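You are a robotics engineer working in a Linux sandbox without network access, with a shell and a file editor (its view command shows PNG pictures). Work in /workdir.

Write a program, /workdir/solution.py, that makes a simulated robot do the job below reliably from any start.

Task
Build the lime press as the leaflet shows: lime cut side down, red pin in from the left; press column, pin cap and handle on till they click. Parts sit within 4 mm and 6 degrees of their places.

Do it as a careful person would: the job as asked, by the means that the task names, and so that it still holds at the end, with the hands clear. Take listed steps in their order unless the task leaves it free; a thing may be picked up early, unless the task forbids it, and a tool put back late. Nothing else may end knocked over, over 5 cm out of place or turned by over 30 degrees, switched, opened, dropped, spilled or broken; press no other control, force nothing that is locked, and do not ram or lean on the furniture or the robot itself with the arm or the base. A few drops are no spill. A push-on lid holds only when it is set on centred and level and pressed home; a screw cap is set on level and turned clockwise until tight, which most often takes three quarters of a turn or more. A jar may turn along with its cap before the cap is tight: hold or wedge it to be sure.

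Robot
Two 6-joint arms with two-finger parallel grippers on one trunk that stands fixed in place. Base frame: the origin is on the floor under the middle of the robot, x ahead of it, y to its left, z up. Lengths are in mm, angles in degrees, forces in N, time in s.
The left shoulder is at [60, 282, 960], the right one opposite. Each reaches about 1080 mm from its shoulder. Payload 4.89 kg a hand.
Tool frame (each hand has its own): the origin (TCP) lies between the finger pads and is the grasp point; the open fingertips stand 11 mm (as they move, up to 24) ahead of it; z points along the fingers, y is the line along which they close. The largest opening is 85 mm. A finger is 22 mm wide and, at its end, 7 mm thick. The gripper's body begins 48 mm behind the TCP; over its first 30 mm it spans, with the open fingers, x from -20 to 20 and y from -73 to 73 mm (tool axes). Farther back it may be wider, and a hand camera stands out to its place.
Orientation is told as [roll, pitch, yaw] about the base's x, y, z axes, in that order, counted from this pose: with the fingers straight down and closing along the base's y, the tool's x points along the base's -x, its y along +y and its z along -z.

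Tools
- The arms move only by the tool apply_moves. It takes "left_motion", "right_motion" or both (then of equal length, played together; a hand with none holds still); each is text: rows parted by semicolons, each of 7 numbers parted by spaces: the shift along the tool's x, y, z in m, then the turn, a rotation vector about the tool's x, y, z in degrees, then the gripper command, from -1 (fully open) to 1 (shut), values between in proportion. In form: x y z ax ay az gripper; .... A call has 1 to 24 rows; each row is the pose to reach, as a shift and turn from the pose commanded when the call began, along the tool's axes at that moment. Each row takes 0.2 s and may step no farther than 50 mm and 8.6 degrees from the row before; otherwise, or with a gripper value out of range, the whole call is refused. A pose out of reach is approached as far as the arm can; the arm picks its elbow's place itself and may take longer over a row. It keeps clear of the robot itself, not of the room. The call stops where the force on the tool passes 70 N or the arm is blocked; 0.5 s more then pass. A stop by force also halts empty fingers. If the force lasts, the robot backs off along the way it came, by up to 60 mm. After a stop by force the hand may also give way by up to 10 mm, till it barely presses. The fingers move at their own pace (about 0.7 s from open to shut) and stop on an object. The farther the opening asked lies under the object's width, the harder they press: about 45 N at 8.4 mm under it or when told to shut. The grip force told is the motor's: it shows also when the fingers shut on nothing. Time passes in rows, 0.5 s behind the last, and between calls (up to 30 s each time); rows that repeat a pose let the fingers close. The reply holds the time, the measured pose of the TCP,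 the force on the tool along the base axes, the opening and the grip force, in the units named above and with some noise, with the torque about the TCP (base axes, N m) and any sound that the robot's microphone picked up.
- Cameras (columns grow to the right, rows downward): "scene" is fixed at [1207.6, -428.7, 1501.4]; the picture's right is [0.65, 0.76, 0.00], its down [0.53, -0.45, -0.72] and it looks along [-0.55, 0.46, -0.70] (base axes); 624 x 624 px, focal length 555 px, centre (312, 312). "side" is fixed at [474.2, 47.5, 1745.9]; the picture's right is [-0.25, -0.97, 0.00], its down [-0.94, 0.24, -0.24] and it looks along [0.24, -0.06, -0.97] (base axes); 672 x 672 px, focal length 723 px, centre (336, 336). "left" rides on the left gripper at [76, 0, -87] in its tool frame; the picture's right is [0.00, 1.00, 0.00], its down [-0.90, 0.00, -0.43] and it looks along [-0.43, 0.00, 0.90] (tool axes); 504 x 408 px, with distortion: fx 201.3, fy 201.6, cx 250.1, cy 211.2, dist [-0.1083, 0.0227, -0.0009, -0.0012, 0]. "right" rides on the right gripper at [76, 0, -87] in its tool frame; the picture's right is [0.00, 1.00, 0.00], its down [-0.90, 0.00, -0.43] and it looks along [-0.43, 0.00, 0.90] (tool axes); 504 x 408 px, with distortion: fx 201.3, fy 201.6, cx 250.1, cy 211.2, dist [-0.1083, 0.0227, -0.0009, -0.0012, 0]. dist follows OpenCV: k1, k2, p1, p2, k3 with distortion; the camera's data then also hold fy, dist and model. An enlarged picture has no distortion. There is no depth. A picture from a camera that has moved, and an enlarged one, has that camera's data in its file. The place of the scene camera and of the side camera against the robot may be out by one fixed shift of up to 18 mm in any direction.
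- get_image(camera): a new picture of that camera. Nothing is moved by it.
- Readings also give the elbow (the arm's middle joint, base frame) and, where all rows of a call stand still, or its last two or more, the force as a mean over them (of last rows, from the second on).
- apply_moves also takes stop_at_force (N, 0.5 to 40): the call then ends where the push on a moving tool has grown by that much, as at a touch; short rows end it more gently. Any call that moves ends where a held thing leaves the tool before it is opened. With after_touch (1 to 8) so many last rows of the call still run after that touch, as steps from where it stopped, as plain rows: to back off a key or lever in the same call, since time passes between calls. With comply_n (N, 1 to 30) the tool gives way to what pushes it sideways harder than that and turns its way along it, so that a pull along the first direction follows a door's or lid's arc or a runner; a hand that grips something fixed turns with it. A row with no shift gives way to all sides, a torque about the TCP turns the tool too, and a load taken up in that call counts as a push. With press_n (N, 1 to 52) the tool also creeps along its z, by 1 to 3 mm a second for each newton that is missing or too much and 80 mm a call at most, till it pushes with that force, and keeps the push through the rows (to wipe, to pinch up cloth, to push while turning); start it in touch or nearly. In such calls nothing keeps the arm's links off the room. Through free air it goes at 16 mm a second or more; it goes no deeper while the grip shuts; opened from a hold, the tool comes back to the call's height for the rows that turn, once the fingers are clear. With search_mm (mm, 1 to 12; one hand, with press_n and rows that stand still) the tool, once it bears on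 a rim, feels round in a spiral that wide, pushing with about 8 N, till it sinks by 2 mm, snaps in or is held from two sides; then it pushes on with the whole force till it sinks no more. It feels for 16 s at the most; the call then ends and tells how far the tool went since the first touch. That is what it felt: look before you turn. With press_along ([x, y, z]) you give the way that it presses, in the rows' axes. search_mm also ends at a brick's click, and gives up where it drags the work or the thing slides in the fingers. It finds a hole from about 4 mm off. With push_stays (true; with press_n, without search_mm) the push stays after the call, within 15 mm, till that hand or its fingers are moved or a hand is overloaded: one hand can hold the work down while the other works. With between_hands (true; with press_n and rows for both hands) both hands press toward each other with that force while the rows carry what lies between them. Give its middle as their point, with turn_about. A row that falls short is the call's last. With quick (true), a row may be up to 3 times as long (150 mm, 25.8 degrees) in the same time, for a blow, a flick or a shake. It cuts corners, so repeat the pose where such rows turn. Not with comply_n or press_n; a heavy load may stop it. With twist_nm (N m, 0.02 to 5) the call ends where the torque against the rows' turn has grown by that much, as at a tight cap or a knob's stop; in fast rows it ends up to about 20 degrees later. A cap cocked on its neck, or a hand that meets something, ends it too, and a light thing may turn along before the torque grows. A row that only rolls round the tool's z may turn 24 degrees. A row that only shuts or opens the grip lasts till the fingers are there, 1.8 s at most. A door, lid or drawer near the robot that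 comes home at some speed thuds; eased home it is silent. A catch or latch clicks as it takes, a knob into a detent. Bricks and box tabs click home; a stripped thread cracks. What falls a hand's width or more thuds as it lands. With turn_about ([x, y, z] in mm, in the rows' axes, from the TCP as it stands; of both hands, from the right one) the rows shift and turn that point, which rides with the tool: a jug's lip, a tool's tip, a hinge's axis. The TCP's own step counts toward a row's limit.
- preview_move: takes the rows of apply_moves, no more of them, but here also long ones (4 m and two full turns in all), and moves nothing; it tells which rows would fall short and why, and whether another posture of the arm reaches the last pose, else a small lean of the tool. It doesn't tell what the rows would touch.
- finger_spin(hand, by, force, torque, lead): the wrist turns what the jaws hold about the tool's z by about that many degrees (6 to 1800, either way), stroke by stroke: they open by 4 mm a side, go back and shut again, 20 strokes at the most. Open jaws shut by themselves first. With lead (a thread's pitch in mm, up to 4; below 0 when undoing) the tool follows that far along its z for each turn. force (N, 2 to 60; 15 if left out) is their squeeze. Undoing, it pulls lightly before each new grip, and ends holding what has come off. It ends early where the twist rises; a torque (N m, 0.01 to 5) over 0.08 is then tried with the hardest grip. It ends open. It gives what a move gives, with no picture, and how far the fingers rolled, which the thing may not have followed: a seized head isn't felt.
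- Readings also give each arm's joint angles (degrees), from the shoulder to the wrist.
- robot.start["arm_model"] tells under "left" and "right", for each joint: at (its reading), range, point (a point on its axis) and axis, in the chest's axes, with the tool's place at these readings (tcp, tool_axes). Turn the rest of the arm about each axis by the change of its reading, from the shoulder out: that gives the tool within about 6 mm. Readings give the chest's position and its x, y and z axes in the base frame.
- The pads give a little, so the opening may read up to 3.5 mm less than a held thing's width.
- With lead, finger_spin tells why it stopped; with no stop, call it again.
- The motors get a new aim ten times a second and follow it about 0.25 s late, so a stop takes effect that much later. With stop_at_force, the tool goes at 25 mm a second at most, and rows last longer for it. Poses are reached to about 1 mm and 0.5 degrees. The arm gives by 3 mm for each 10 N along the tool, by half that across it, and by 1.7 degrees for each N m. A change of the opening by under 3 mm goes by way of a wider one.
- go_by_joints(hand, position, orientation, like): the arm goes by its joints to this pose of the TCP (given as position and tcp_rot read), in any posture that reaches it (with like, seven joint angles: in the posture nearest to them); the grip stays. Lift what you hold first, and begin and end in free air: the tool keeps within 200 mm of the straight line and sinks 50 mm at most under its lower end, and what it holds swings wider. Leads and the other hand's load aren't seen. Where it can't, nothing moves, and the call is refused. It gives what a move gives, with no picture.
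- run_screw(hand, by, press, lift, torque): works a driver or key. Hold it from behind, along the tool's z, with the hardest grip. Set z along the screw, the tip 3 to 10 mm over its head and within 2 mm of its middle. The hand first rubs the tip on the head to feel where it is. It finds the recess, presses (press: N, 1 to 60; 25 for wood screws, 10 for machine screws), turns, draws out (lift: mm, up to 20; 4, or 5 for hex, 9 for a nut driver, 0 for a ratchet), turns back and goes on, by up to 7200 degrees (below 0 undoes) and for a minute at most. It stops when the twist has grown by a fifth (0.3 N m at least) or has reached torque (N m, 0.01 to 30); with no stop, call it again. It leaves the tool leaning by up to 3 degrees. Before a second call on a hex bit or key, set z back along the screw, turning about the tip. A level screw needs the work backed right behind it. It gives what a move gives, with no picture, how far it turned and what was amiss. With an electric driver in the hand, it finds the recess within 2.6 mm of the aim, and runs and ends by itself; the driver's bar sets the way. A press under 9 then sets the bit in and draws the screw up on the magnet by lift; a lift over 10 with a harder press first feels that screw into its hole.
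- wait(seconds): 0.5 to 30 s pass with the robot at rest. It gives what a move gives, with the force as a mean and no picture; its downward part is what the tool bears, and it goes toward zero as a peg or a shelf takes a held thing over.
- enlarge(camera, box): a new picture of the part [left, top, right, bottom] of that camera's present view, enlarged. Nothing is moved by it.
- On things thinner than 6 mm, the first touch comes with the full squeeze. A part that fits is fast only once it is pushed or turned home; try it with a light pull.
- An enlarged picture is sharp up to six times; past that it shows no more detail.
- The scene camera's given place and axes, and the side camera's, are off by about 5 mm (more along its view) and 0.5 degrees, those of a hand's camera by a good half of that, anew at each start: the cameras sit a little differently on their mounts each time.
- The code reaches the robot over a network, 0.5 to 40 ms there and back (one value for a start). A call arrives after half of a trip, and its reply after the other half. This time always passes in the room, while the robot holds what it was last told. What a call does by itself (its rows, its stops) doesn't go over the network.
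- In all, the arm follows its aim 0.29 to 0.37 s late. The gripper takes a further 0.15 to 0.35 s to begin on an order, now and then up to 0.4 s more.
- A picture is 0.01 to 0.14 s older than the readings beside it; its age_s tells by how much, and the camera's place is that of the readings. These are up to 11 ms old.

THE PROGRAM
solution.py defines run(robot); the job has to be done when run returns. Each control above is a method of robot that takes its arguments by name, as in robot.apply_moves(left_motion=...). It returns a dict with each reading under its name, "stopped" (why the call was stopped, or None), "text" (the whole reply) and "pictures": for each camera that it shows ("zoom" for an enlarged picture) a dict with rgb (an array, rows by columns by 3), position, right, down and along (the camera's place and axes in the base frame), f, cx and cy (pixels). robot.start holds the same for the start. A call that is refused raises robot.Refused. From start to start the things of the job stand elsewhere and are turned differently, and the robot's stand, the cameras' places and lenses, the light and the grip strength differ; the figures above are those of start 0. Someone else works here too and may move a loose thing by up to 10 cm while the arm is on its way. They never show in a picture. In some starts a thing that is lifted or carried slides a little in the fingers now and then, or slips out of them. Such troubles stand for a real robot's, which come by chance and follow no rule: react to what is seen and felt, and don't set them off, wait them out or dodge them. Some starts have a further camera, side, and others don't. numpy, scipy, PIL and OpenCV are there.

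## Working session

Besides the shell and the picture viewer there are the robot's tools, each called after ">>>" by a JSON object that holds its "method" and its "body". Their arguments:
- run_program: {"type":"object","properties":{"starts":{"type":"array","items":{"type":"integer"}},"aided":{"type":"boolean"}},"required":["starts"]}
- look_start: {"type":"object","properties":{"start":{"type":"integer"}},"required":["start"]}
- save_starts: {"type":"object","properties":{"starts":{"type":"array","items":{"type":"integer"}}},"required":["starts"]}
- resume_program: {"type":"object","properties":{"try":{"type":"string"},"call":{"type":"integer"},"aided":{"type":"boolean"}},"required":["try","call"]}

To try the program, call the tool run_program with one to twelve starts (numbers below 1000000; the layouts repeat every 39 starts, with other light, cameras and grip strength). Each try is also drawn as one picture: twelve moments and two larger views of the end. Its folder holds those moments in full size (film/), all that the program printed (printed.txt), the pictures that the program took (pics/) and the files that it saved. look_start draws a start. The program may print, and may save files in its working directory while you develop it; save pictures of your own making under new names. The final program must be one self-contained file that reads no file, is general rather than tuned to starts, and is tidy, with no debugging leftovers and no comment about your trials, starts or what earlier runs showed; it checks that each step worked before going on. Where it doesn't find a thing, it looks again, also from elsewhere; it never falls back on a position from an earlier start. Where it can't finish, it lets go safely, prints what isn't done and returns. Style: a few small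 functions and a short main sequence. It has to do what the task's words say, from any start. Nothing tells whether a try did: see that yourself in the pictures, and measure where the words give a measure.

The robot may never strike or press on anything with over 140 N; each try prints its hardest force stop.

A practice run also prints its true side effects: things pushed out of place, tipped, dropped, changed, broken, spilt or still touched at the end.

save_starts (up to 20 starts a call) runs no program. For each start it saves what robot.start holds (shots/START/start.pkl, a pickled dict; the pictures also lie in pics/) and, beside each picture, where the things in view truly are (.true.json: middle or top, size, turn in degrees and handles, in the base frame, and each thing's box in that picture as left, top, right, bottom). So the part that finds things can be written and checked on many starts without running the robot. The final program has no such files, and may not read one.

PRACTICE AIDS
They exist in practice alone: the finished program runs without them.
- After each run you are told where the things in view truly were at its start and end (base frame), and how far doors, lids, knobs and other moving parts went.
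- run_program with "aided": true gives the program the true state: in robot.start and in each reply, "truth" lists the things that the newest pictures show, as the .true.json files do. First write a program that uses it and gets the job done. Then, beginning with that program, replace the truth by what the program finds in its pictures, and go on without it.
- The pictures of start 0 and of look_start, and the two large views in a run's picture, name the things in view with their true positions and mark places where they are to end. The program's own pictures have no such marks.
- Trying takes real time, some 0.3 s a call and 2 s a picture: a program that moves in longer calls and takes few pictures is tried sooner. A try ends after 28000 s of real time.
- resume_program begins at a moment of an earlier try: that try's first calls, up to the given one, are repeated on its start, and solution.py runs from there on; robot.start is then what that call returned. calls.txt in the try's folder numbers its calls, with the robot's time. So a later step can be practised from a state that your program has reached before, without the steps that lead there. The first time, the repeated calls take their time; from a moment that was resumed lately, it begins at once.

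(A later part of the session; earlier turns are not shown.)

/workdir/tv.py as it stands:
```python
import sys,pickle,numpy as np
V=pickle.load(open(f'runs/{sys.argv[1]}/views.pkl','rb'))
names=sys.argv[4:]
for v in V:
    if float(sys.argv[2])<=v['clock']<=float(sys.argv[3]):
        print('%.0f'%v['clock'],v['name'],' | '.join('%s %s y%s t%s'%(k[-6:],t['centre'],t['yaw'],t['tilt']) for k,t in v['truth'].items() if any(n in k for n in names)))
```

```bash
cd /workdir; f(){ awk "/$2/{p=1} p" runs/034_start$1/log.txt | grep -v "find " | cut -c1-150 | head -$3; }; echo == 3; f 3 "slide" 22; echo == 22; f 22 slide 18; echo == 19; f 19 slide 30; echo == 30; f 30 slide 26; grep -h "DROP\|now " runs/034_start30/log.txt; echo == 8; f 8 "plan strainer" 12;  python3 sv.py 034_start3 60 125 4
```

```text
== 3
  77 slide 8.3 right 85 [-20.00 -2.26] 52
 112   seen base [-0.7  0.5  0.1 -0.   0.   0.3] [0.57 0.58]
 112      vs truth base [ 1.3 -0.3 -0. ] 0 tilt 0
 121    in base r [-0.6 -0.   0.6 -0.1 -0.   0.3] F [-0.1, -0.7, 0.7] gap 85.2 stopped in row 3 (right hand): the force on the tool changed  #51
 133    slid r F [-0.8, 12.1, 3.4] gap 85.8   #54
 140   seen base [  9.8   2.9  -0.1  -2.2   1.4 179.9] [0.22 0.33]
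 168      vs truth base [-0.4  0.3 -1.4] 0 tilt 0
face front: the base did not turn all the way
 172 slide 9.5 right 85 [-20.00 -6.19] 49
 189   seen base [-0.9  0.2  1.2  0.   0.   0.4] [0.54 0.53]
 189      vs truth base [ 0.5  0.1 -0.2] 1 tilt 0
 196    in base r [-0.9 -0.1  0.3  0.  -0.1 -0.4] F [0.4, -0.3, -0.2] gap 85.1 stopped in row 4 (right hand): the force on the tool changed  #90
 208    slid r F [-2.0, 4.5, 2.0] gap 85.9   #93
 214   seen base [   6.4    4.4    0.1    1.5   -2.  -179. ] [0.27 0.19]
 240      vs truth base [ 0.7  0.4 -1.4] 0 tilt 0
face front: the base did not turn all the way
 244 slide 10.2 right 85 [-20.00 -7.31] 48
 263   seen base [-0.3 -0.6  1.   0.   0.  -0. ] [0.60 0.02]
 289      vs truth base [ 0.3 -0.2 -1. ] 0 tilt 0
face front: the base was not where it had been
 294 slide 21.0 right 0 [-20.00 22.27] 5
 310   seen base [-0.7  0.7  0.9  0.  -0.   0.3] [0.58 0.44]
== 22
  75 slide 0.5 left 85 [10.00 1.38] 45
 116   seen base [ 0.9 -0.3 -0.2 -0.   0.  -0.1] [0.54 0.27]
 116      vs truth base [-1.   1.8 -0.4] 0 tilt 0
 124    in base l [-0.8  1.4  0.2  0.1  0.   0. ] F [-0.3, 0.1, 1.5] gap 85.1 stopped in row 3 (left hand): the force on the tool changed   #51
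 134    ! DROP at [711.7, -37.3, 768.2] 85.6
 134    ! stopped in row 23 (left hand): the held thing left the tool; the commanded pose is now the measured one #55
 134    slid l F [-0.4, 0.0, 2.0] gap 85.6 stopped in row 23 (left hand): the held thing left the tool;  #55
 143   seen base [   9.4   -3.1   -4.3   -0.7   -0.5 -140.9] [0.22 0.11]
 170      vs truth base [-1.   0.8 -1. ] 1 tilt 0
face front: the base did not turn all the way
 174 slide 0.2 left 85 [0.00 -21.11] 40
 192   seen base [ 0.3  0.6  0.6 -0.   0.  -0.4] [0.50 0.56]
 192      vs truth base [-1.5  0.5 -0.3] 1 tilt 0
 197    in base l [-0.4  0.1  0.4  0.3  0.2  0.1] F [0.3, 0.5, 0.7] gap 85.1 stopped in row 3 (left hand): the force on the tool changed   #90
 204    ! DROP at [708.7, -16.9, 764.9] 85.2
 204    ! stopped in row 3 (left hand): the held thing left the tool; the commanded pose is now the measured one #94
 204    slid l F [-0.8, 0.2, -0.2] gap 85.2 stopped in row 3 (left hand): the held thing left the tool;   #94
Stopped: row 1 steps farther than a row can; nothing moved. Not done: column, beaker, bracket, funnel, strainer, lime, lever, pin, cap, handle
== 19
  78 slide 1.0 left 85 [-50.00 1.02] 57
 119   seen base [ 0.3  0.6  0.9  0.  -0.   0.5] [0.06 0.03]
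 147      vs truth base [-1.1  1.8 -0.4] 0 tilt 0
face front: the base was not where it had been
 151 slide 0.3 left 85 [0.00 -11.45] 43
 165   seen base [-0.4  1.   0.6 -0.  -0.   0. ] [0.59 0.42]
 165      vs truth base [-1.   0.7  0.2] 0 tilt 0
 171    in base l [ 0.9  0.2  0.8  0.1 -0.2  0.1] F [-0.1, 0.0, 2.2] gap 85.3   #76
 182    slid l F [-2.2, -0.1, 7.8] gap 85.5   #78
 189   seen base [  4.5   8.1  -3.9  -0.2  -0.2 147.4] [0.67 0.64]
 189      vs truth base [-1.   0.8  0.4] 1 tilt 0
face front: the base did not turn all the way
 192 slide 0.2 left 85 [0.00 -9.45] 40
 207   seen base [-0.2 -0.4  0.1  0.  -0.1 -0.3] [0.57 0.55]
 207      vs truth base [-0.6  1.1  0.4] 0 tilt 0
 214    in base l [-0.4  0.1  1.1  0.1  0.  -0.2] F [-0.1, 1.2, 1.8] gap 85.1   #94
 224    slid l F [-0.1, -1.6, 7.1] gap 85.8   #96
 231   seen base [  7.6  -0.   -4.    0.8  -0.5 179.6] [0.16 0.15]
 258      vs truth base [-0.9  1.4 -0.4] 0 tilt 0
face front: the base did not turn all the way
 262 slide 0.3 left 85 [-10.00 -15.10] 38
 278   seen base [ 0.   0.6  0.5 -0.  -0.   0.2] [0.59 0.59]
 278      vs truth base [-1.3  1.   0.1] 0 tilt 0
 284    in base l [-0.8 -0.4  0.3 -0.1 -0.1  0.3] F [-0.1, 0.3, -0.1] gap 85.1   #131
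 293    slid l F [0.0, -0.1, 7.4] gap 85.6   #133
 301   seen base [  7.9   8.3  -4.3  -0.2   0.1 129.8] [0.61 0.62]
 301      vs truth base [-1.6 -0.1  0.2] 1 tilt 0
face front: the base did not turn all the way
 304 slide 0.2 left 85 [-10.00 -8.54] 36
 321   seen base [ 0.1 -0.6  0.2  0.  -0.1 -0.2] [0.56 0.58]
== 30
  76 slide 0.3 right 85 [0.00 -2.08] 44
 108   seen base [ 0.5 -0.1  0.2  0.   0.  -0. ] [0.57 0.62]
 108      vs truth base [ 0.1 -0.5 -0.4] 0 tilt 0
 114    in base r [ 0.1 -0.4  0.1 -0.1  0.3 -0. ] F [-0.2, -0.3, 0.6] gap 85.0 stopped in row 4 (right hand): the force on the tool changed  #48
 125    slid r F [0.9, -0.6, 7.7] gap 87.8   #50
 127    ! DROP at [577.7, -86.2, 772.7] 85.0
 127    ! stopped in row 3 (right hand): the held thing left the tool; the commanded pose is now the measured one #54
face front: the right hand did not arrive (stopped in row 3 (right hand): the held thing left the tool; the commanded pose is now the measured one)
 134 plan column right 1.4 tilt 0
 142   seen base [-0.3 -0.3 -0.2  0.   0.   0.1] [0.03 0.03]
 168      vs truth base [-0.8 -0.5 -1.5] 0 tilt 0
add part: the base was not where it had been
 171 plan column right 1.8 tilt 0
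 178   seen base [ 0.2  1.   1.5  0.   0.  -0.3] [0.69 0.71]
 178      vs truth base [ 0.2 -0.1 -0. ] 0 tilt 0
 185   seen column [ 4.2  6.9  1.1 -0.  -0.1 -1.8] [0.49 0.48]
 185      vs truth column [ 0.1 -0.8  0.1] 0 tilt 0
 185 plan column right 2.0 tilt 0
 194    at r [-0.4  0.7  0.5  0.1 -0.1  0.2] F [-0.3, 0.3, -0.3] gap 43.3   #95
 196    shut r F [-0.5, 0.3, -0.3] gap 31.2   #96
 202   held column [-0.  -0.1 -0.2  0.   0.   0.1] [ 0.  -0.2 -0.2  0.1  0.   0.4] [0.50 0.51]
 206    feel r [-0.3 -0.3  0.4] F [0.0, -0.7, -3.1] gap 31.2 stopped in row 11 (right hand): the force on the tool change  #101
 208    press 8 r [-0.5 -0.1 -0.5] F [-1.6, 0.4, 5.3] gap 31.2  ['heard: snap'] #102
 210    press 2 r [-0.5 -0.1 -0.5] F [-0.7, 0.3, 0.2] gap 31.2   #103
 213 plan beaker right 2.1 tilt 20
 222   seen base [-0.1 -0.7 -0.6  0.  -0.  -0.1] [0.67 0.67]
 127    ! DROP at [577.7, -86.2, 772.7] 85.0
 127    ! stopped in row 3 (right hand): the held thing left the tool; the commanded pose is now the measured one #54
face front: the right hand did not arrive (stopped in row 3 (right hand): the held thing left the tool; the commanded pose is now the measured one)
 300    ! DROP at [589.7, 49.8, 820.9] 0.1
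 300    ! stopped in row 14 (left hand): the held thing left the tool; the commanded pose is now the measured one #147
add part: the left hand did not arrive (stopped in row 14 (left hand): the held thing left the tool; the commanded pose is now the measured one)
 705    ! stopped in row 5 (right hand): it sank and bears again, or is held from two sides; the commanded pose is now the measured one #367
 879    ! DROP at [542.4, -152.2, 936.4] 0.0
 879    ! stopped in row 11 (right hand): the held thing left the tool; the commanded pose is now the measured one #455
add part: the right hand did not arrive (stopped in row 11 (right hand): the held thing left the tool; the commanded pose is now the measured one)
== 8
 354 plan strainer right 0.6 tilt 10
 368   seen funnel [ 1.4  0.8 -1.1 -0.   0.  -0. ] [0.62 0.60]
 368      vs truth funnel [ 1.1 -0.   0.2]  tilt 0
 373   seen strainer [ 2.6 -1.2 -1.3  0.1 -1.2  0. ] [0.48 0.54]
 373      vs truth strainer [0.6 0.3 0.4]  tilt 0
 373 plan strainer right 0.6 tilt 11
 383    at r [-0.9 -0.3 -1.9 -0.  -0.  -0. ] F [-0.1, -0.9, 2.8] gap 64.6   #187
 384    shut r F [0.7, 0.7, -0.5] gap 0.0   #188
add part: the fingers missed the strainer
 390 plan strainer right 0.6 tilt 11
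 398   seen funnel [ 0.   0.1  0.1 -0.   0.  -0. ] [0.61 0.64]
 398      vs truth funnel [1.2 0.  0.3]  tilt 0
7 (648, 1600, 3)
```

```bash
cd /workdir && cp v/sv.png v/a.png; python3 tv.py 034_start3 100 260 base | awk 'NR%6==1' | head; python3 tv.py 034_start19 100 310 base | cut -d' ' -f1,4- | uniq -f1 | head;  python3 tv.py 034_start8 370 410 strainer | head -8; python3 sv.py 034_start8 370 408 3; cp v/sv.png v/b.png; ls runs/034_start8/film; sed -n 186,190p runs/034_start8/calls.txt | cut -c1-300
```

```text
110 base s base [874.0, -32.0, 749.0] y75.0 t0
148 None s base [876.0, -28.0, 749.0] y86.0 t0
159 None s base [876.0, -28.0, 749.0] y86.0 t0
212 base s base [874.0, -27.0, 749.0] y88.0 t0
227 None s base [874.0, -27.0, 749.0] y88.0 t0
232 None s base [874.0, -27.0, 749.0] y88.0 t0
117 base [830.0, 18.0, 749.0] y73.0 t0
119 base [790.0, 26.0, 749.0] y72.0 t0
186 base [794.0, 25.0, 749.0] y60.0 t0
228 base [808.0, 30.0, 749.0] y47.0 t0
298 base [806.0, 25.0, 749.0] y42.0 t0
371 strainer rainer [920.0, -154.0, 748.0] y89.0 t0
373 strainer rainer [920.0, -154.0, 748.0] y89.0 t0
396 funnel rainer [933.0, -138.0, 766.0] y126.0 t90
398 funnel rainer [933.0, -138.0, 766.0] y126.0 t90
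401 strainer rainer [933.0, -138.0, 766.0] y126.0 t90
403 strainer rainer [933.0, -138.0, 766.0] y126.0 t90
6 (816, 1512, 3)
00_0s.png
01_37s.png
02_65s.png
03_121s.png
04_161s.png
05_206s.png
06_258s.png
07_324s.png
08_401s.png
09_499s.png
10_618s.png
11_743s.png
186 379.8 s apply_moves
187 382.7 s apply_moves
188 384.5 s apply_moves
189 385.6 s apply_moves
190 386.6 s apply_moves
```

View /workdir/v/b.png

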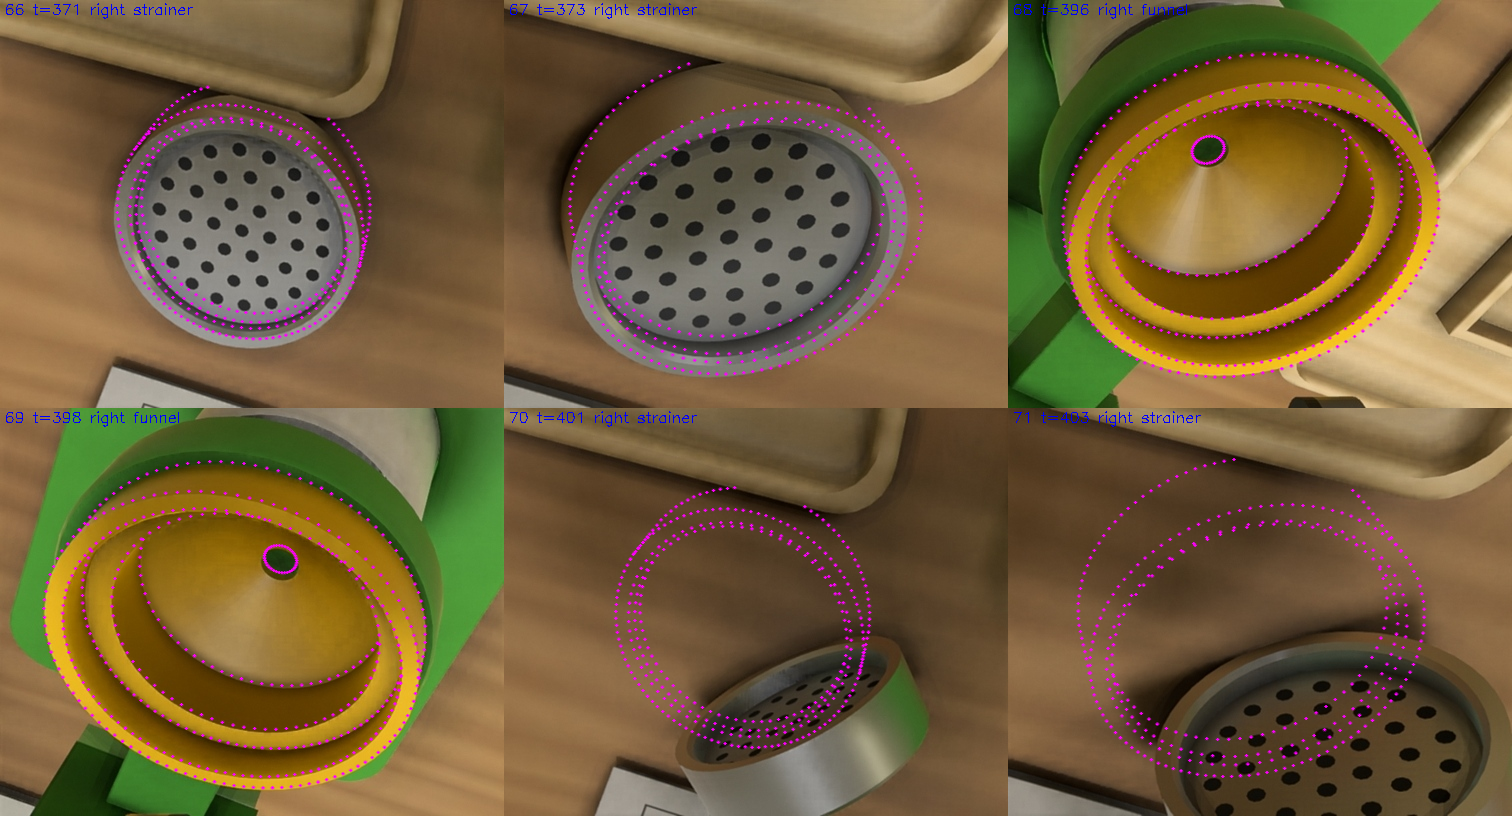

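```bash
cd /workdir && wc -l src/*.py && cat src/a_geom.py src/b_shape.py src/c_fit.py
```

```text
   70 src/a_geom.py
   96 src/b_shape.py
  184 src/c_fit.py
  101 src/d_parts.py
  200 src/e_arm.py
  112 src/f_find.py
  109 src/g_cell.py
  111 src/h_plan.py
  158 src/i_look.py
  271 src/j_steps.py
 1412 total
"""Builds the lime press: finds the parts with the hand cameras and puts them together in the leaflet's order."""
import contextlib
import functools
import itertools
import re
from typing import NamedTuple

import cv2
import numpy as np
from scipy.ndimage import maximum_filter1d
from scipy.spatial.transform import Rotation

X, Y, Z = np.eye(3)
inv = np.linalg.inv
norm = np.linalg.norm


class Trouble(Exception):
    """A step did not work."""


# ---------------------------------------------------------------- poses (4 x 4, mm)

def unit(v):
    return np.asarray(v, float) / norm(v)


def frame(axes=np.eye(3), origin=(0, 0, 0)):
    pose = np.eye(4)
    pose[:3, :3], pose[:3, 3] = axes, origin
    return pose


def shift(*v):
    return frame(origin=np.ravel(v))


def turn(axis, degrees):
    return frame(Rotation.from_rotvec(np.multiply(axis, degrees), degrees=True).as_matrix())


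def nudge(step):
    """The pose for three shifts (mm) and a rotation vector (degrees)."""
    return shift(step[:3]) @ turn(step[3:], 1)


def difference(a, b):
    """The step, in a's axes, for which a @ nudge(step) is b."""
    rel = inv(a) @ b
    return np.r_[rel[:3, 3], Rotation.from_matrix(rel[:3, :3]).as_rotvec(degrees=True)]


def distance(a, b):
    return norm(a[:3, 3] - b[:3, 3])


def apply(pose, points):
    return np.asarray(points) @ pose[:3, :3].T + pose[:3, 3]


def angle(a, b):
    return np.degrees(np.arctan2(norm(np.cross(a, b)), np.dot(a, b)))


def heading(v):
    return np.degrees(np.arctan2(v[1], v[0]))


def raised(pose, height):
    return shift(0, 0, height) @ pose

# ---------------------------------------------------------------- shapes

def circle(sides=36):
    a = np.linspace(0, 2 * np.pi, sides, endpoint=False)
    return np.c_[np.cos(a), np.sin(a)]


SQUARE = np.array([(1., -1), (1, 1), (-1, 1), (-1, -1)])
ALONG_X, ALONG_Y = turn(Y, 90), turn(X, -90)


def rounded(half_x, half_y, radius):
    arcs = [np.radians(np.linspace(-90, 0, 7) + 90 * i) for i in range(4)]
    return np.vstack([corner * (half_x - radius, half_y - radius) + radius * np.c_[np.cos(a), np.sin(a)]
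                      for corner, a in zip(SQUARE, arcs)])


def loft(outline, profile, place=np.eye(4)):
    """A surface as a grid of points: the outline at each (scale, height) of the profile."""
    return np.array([apply(place, np.c_[outline * s, np.full(len(outline), h)]) for s, h in profile])


def prism(outline, low, high, place=np.eye(4)):
    middle = np.mean(outline, 0)
    return loft(outline - middle, [(0, low), (1, low), (1, high), (0, high)], place @ shift(*middle, 0))


def box(x, y, z):
    return prism(SQUARE * (np.ptp(x) / 2, np.ptp(y) / 2), *z, shift(np.mean(x), np.mean(y), 0))


def lathe(profile, place=np.eye(4)):
    return loft(circle(), profile, place)


def dome(radius, height, start=0):
    return [(radius * np.cos(a), height * np.sin(a)) for a in np.radians(np.arange(start, 91, 10))]


def scatter(triangle, spacing):
    a, b, c = triangle
    u, v = (g.reshape(-1, 1) for g in np.meshgrid(*[np.arange(0, 1, spacing / norm(p - a)) for p in (b, c)]))
    return (a + u * (b - a) + v * (c - a))[(u + v).ravel() <= 1]


class Shape:
    """Triangles, points along their edges with the normals of the faces to both sides, and a cloud of points."""

    def __init__(self, *grids, spacing=2.0):
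        self.grids, triangles, edges = grids, [], []
        for g in grids:
            beside = np.roll(g, -1, 1)
            normal = np.cross(beside[1:] - g[:-1], g[1:] - beside[:-1])
            normal /= norm(normal, axis=2, keepdims=True) + 1e-9
            triangles += [np.stack([g[:-1], beside[:-1], g[1:]], 2), np.stack([beside[:-1], beside[1:], g[1:]], 2)]
            rims = np.concatenate([-normal[:1], normal, -normal[-1:]])
            edges += [np.stack([g, beside, rims[:-1], rims[1:]], 2),
                      np.stack([g[:-1], g[1:], np.roll(normal, 1, 1), normal], 2)]
        triangles = np.concatenate([t.reshape(-1, 3, 3) for t in triangles])
        area = norm(np.cross(triangles[:, 1] - triangles[:, 0], triangles[:, 2] - triangles[:, 0]), axis=1)
        self.triangles = triangles[area > 1e-4]
        start, end, left, right = np.concatenate([e.reshape(-1, 4, 3) for e in edges]).transpose(1, 0, 2)
        length = norm(end - start, axis=1)
        count = np.where((length > 1e-3) & ((left * right).sum(1) < 0.99999), np.ceil(length / spacing), 0).astype(int)
        edge = np.repeat(np.arange(len(count)), count)
        along = np.concatenate([(np.arange(n) + 0.5) / n for n in count if n])
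        self.points = start[edge] + along[:, None] * (end - start)[edge]
        self.tangents = (end - start)[edge] / length[edge, None]
        self.left, self.right = left[edge], right[edge]
        self.sharp = (self.left * self.right).sum(1) < 0.8
        large = self.triangles[area[area > 1e-4] > (3 * spacing) ** 2]
        cloud = np.vstack([self.points] + [scatter(t, 1.5 * spacing) for t in large])
        self.cloud = cloud[np.unique(cloud // (1.5 * spacing), axis=0, return_index=True)[1]]

    def edges(self, eye, screens, most):
        """At most so many points, with tangents, on the creases and outlines that are visible from the eye."""
        rays = eye - self.points
        a, b = (rays * self.left).sum(1) > 0, (rays * self.right).sum(1) > 0
        drawn = np.flatnonzero((a != b) | (self.sharp & a))
        drawn = drawn[::len(drawn) // most + 1]
        drawn = drawn[~hidden(self.points[drawn], eye, np.concatenate([self.triangles, screens]))]
        return self.points[drawn], self.tangents[drawn]


def hidden(points, eye, triangles):
    """Which points lie behind one of the triangles, as seen from the eye."""
    corners, rays = (triangles - eye).astype(np.float32), (points - eye).astype(np.float32)
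    u, v = corners[:, [1, 2, 0]], corners[:, [2, 0, 1]]
    sides = u[..., [1, 2, 0]] * v[..., [2, 0, 1]] - u[..., [2, 0, 1]] * v[..., [1, 2, 0]]
    volume = (corners[:, 0] * sides[:, 0]).sum(1)
    sides = sides[abs(volume) > 1e-3] / volume[abs(volume) > 1e-3, None, None]
    a, b, c = (rays @ sides[:, i].T for i in range(3))
    nearness = np.where((a >= 0) & (b >= 0) & (c >= 0), a + b + c, 0).max(1, initial=0)
    return nearness > 1 + 0.8 / norm(rays, axis=1)


# ---------------------------------------------------------------- pictures and edge fitting

class View:
    """An undistorted picture; its camera's given pose is corrected by mounts[camera]."""

    def __init__(self, camera, picture, mounts, screens=np.zeros((0, 3, 3))):
        self.camera, self.mounts, self.screens, self.rgb = camera, mounts, screens, picture["rgb"]
        axes = Rotation.from_matrix(np.c_[picture["right"], picture["down"], picture["along"]])
        self.given = frame(axes.as_matrix(), picture["position"])
        self.f, self.centre = picture["f"], np.array([picture["cx"], picture["cy"]]) - 0.5
        self.fields, self.edges, self.corrected = {}, {}, {}
        self.tone, self.level = (cv2.GaussianBlur(self.rgb.astype(np.float32), (0, 0), blur) for blur in (1, 4))

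    @property
    def pose(self):
        mount = tuple(self.mounts[self.camera])
        if mount not in self.corrected:
            self.corrected[mount] = self.given @ nudge(mount)
        return self.corrected[mount]

    def project(self, points):
        local = apply(inv(self.pose), points)
        return self.f * local[..., :2] / np.maximum(local[..., 2:], 1) + self.centre

    def covers(self, pixels, margin=2):
        return ((pixels >= margin) & (pixels < np.array(self.rgb.shape[1::-1]) - 1 - margin)).all(-1)

    def outline(self, shape, pose, most=1200):
        """The shape's visible edge points (own frame), their pixels and the edges' normals in the picture."""
        back, key = inv(pose), (shape, most)
        if key not in self.edges or (abs(back @ self.edges[key][0] - np.eye(4)) > (0.03, 0.03, 0.03, 2)).any():
            self.edges[key] = pose, shape.edges(apply(back, self.pose[:3, 3]), apply(back, self.screens), most)
        points, tangents = self.edges[key][1]
        pixels = self.project(apply(pose, points))
        along = self.project(apply(pose, points + tangents)) - pixels
        length = norm(along, axis=1)
        keep = self.covers(pixels) & (length > 0.25 * self.scale(pose))
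        return points[keep], pixels[keep], (along[:, ::-1] * (1, -1))[keep] / length[keep, None]

    def scale(self, pose):
        """Pixels per mm at that place."""
        return self.f / max(apply(inv(self.pose), pose[:3, 3])[2], 50)

    def edge_field(self, blur):
        """Thin edges as vectors of twice their direction, smeared over so many pixels."""
        if blur not in self.fields:
            dx, dy = (cv2.Sobel(self.tone, -1, *d) / (4 * self.level + 100) for d in ((1, 0), (0, 1)))
            double = np.dstack([(dx * dx - dy * dy).sum(2), (2 * dx * dy).sum(2)])
            power = norm(double, axis=2)
            half = np.arctan2(double[..., 1], double[..., 0]) / 2
            grid, across = np.dstack(np.indices(power.shape)[::-1]), np.dstack([np.cos(half), np.sin(half)])
            crest = (power >= sample(power, grid + across)) & (power >= sample(power, grid - across))
            thin = double * (crest / (power + EDGE_CONTRAST ** 2))[..., None]
            self.fields[blur] = cv2.GaussianBlur(thin, (0, 0), blur) * blur * 2.5
        return self.fields[blur]

    def coloured(self, colour):
        """Where the picture shows that colour, judged against the wood of the table."""
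        if colour not in self.fields:
            logs = np.log(self.tone + 4)
            chroma = logs[..., 1:] - logs[..., :1] - WOOD
            wood = norm(chroma, axis=2) < 0.17
            chroma -= np.median(chroma[wood], 0) if wood.sum() > 5000 else 0
            light = logs[..., 0] - np.median(logs[wood, 0] if wood.sum() > 5000 else logs[..., 0])
            self.fields[colour] = COLOURS[colour](chroma[..., 0], chroma[..., 1], light).astype(np.float32)
        return self.fields[colour]

    def nearest_edges(self, pixels, normals, reach):
        """How far along each normal the likeliest edge lies (px), and how sure that edge is (0 to 1)."""
        steps = np.arange(-np.ceil(reach) - 2, np.ceil(reach) + 3)
        line = pixels[:, None] + steps[:, None] * normals[:, None]
        aside = 1.5 * (normals[:, ::-1] * (1, -1))[:, None]
        tone = sum(sample(self.tone, line + k * aside) for k in (-1, 0, 1)) / 3
        slope = norm((tone[:, 2:] - tone[:, :-2]) / (sample(self.level, pixels[:, None]) + 25), axis=2)
        before, here, after = slope[:, :-2], slope[:, 1:-1], slope[:, 2:]
        sure = np.where((here > before) & (here >= after), here ** 2 / (here ** 2 + EDGE_CONTRAST ** 2), 0)
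        where = steps[2:-2] + 0.5 * (before - after) / np.minimum(before - 2 * here + after, -1e-6)
        best = np.arange(len(pixels)), (sure * np.exp(-(steps[2:-2] / reach) ** 2)).argmax(1)
        return np.where(sure[best] > 0, where[best], 0), sure[best]


def sample(image, pixels):
    grid = pixels.astype(np.float32)
    return cv2.remap(image, grid[..., 0], grid[..., 1], cv2.INTER_LINEAR, borderMode=cv2.BORDER_REPLICATE)


def motion_terms(levers, pulls):
    """How a measure with these gradients changes as its points shift (per mm) and turn (per degree)."""
    return np.c_[pulls, np.radians(np.cross(levers, pulls))]


def edge_equations(view, shape, pose, reach):
    """Per edge point: its miss (mm), its weight, and the miss's slopes by the pose and by the camera's mount."""
    points, pixels, normals = view.outline(shape, pose)
    if not len(points):
        return np.zeros(0), np.zeros(0), np.zeros((0, 6)), np.zeros((0, 6))
    scale, to_camera = view.scale(pose), inv(view.pose) @ pose
    reach = max(reach * scale, 2.0)
    miss, sure = view.nearest_edges(pixels, normals, reach)
    local = apply(to_camera, points)
    pulls = np.c_[normals, -(normals * local[:, :2]).sum(1) / local[:, 2]] * view.f / local[:, 2:] / scale
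    weight = sure / (1 + (miss / (0.4 * reach)) ** 2)
    return miss / scale, weight, motion_terms(points, pulls @ to_camera[:3, :3]), -motion_terms(local, pulls)


def fit_together(shapes, guesses, spreads, views, reaches, cameras=()):
    """The poses that lay the shapes' edges on those in their views; the cameras' mounts are adjusted too.

    A spread tells how far (mm, degrees, own axes) the guess may be off.
    """
    poses, mounts = list(guesses), views[0][0].mounts
    prior = 1 / np.maximum(np.concatenate([*spreads, *[MOUNT_SPREAD] * len(cameras)]), 1e-3) ** 2
    for reach in reaches:
        off = np.concatenate([-difference(*pair) for pair in zip(poses, guesses)] + [mounts[c] for c in cameras])
        lhs, rhs = np.diag(prior), -prior * off
        for i, shape in enumerate(shapes):
            for view in views[i]:
                miss, weight, by_pose, by_mount = edge_equations(view, shape, poses[i], reach)
                slopes = np.hstack([by_pose * (i == k) for k in range(len(shapes))]
                                   + [by_mount * (view.camera == c) for c in cameras])
                weighted = slopes.T * weight / EDGE_NOISE ** 2
                lhs, rhs = lhs + weighted @ slopes, rhs + weighted @ miss
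        steps = np.linalg.solve(lhs, rhs).reshape(-1, 6)
        poses = [pose @ nudge(step) for pose, step in zip(poses, steps)]
        for camera, step in zip(cameras, steps[len(shapes):]):
            mounts[camera] += step
    return poses


def fit(shape, guess, views, spread, reaches=(4, 3, 2, 1.5, 1, 0.7, 0.7)):
    return fit_together([shape], [guess], [spread], [views], reaches)[0]


def edge_scores(shape, pose, views, shifts, grain):
    """For each shift (n x 3, base frame) of the pose, roughly how well the views show the shape's edges there."""
    total, count = np.zeros(len(shifts)), 20
    for view in views:
        points, _, normals = view.outline(shape, pose, 200)
        if len(points):
            points, (nx, ny) = apply(pose, points), normals.T
            field = view.edge_field(max(1, round(0.7 * grain * view.scale(pose))))
            found = sample(field, view.project(points + shifts[:, None]))
            total += np.minimum(found[..., 0] * (nx * nx - ny * ny) + found[..., 1] * 2 * nx * ny, 1).sum(1)
            count += len(points)
    return total / count


def search(shape, guesses, views, shifts, grain, spread):
    """The best fit near any of the guessed poses under any of the shifts, which lie grain mm apart."""
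    scores = np.array([edge_scores(shape, guess, views, shifts, grain) for guess in guesses])
    likeliest = np.argsort(-scores.max(1))[:3]
    fits = [fit(shape, shift(shifts[scores[i].argmax()]) @ guesses[i], views, spread) for i in likeliest]
    return max(fits, key=lambda pose: agreement(shape, pose, views))


def lattice(u, v, reach, grain):
    """Shifts that cover a disc in the plane of u and v."""
    steps = np.arange(-(reach // grain), reach // grain + 1) * grain
    return np.array([a * u + b * v for a in steps for b in steps if np.hypot(a, b) <= reach])


def agreement(shape, pose, views, reach=1.0):
    """The share of the shape's visible edges that the views show where the pose puts them."""
    weights = np.concatenate([edge_equations(view, shape, pose, reach)[1] for view in views])
    return weights.sum() / max(len(weights), 20)


MOUNT_SPREAD = np.array([2.5, 2.5, 5.0, 0.3, 0.3, 0.3])
EDGE_NOISE = 2.5
EDGE_CONTRAST = 0.12

WOOD = np.array([-0.3, -0.74])
COLOURS = {  # by the logarithms of green over red, of blue over red and of red, each less the wood's
    "wood": lambda g, b, r: (abs(g) < 0.08) & (abs(b) < 0.2),
    "paper": lambda g, b, r: (g > 0.2) | (b > 0.45),
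    "beige": lambda g, b, r: (abs(g - 0.145) < 0.075) & (abs(b - 0.31) < 0.14),
    "grey": lambda g, b, r: (abs(g - 0.27) < 0.14) & (b > 0.47) & (r > -1),
    "black": lambda g, b, r: (abs(g - 0.25) < 0.2) & (b > 0.35) & (r < -0.7),
    "green": lambda g, b, r: g > 0.42,
    "yellow": lambda g, b, r: (abs(g) < 0.25) & (b < -0.55),
    "red": lambda g, b, r: 0.4 * b - g > 0.28,
    "brown": lambda g, b, r: abs(0.4 * b - g - 0.2) < 0.12,
}
```

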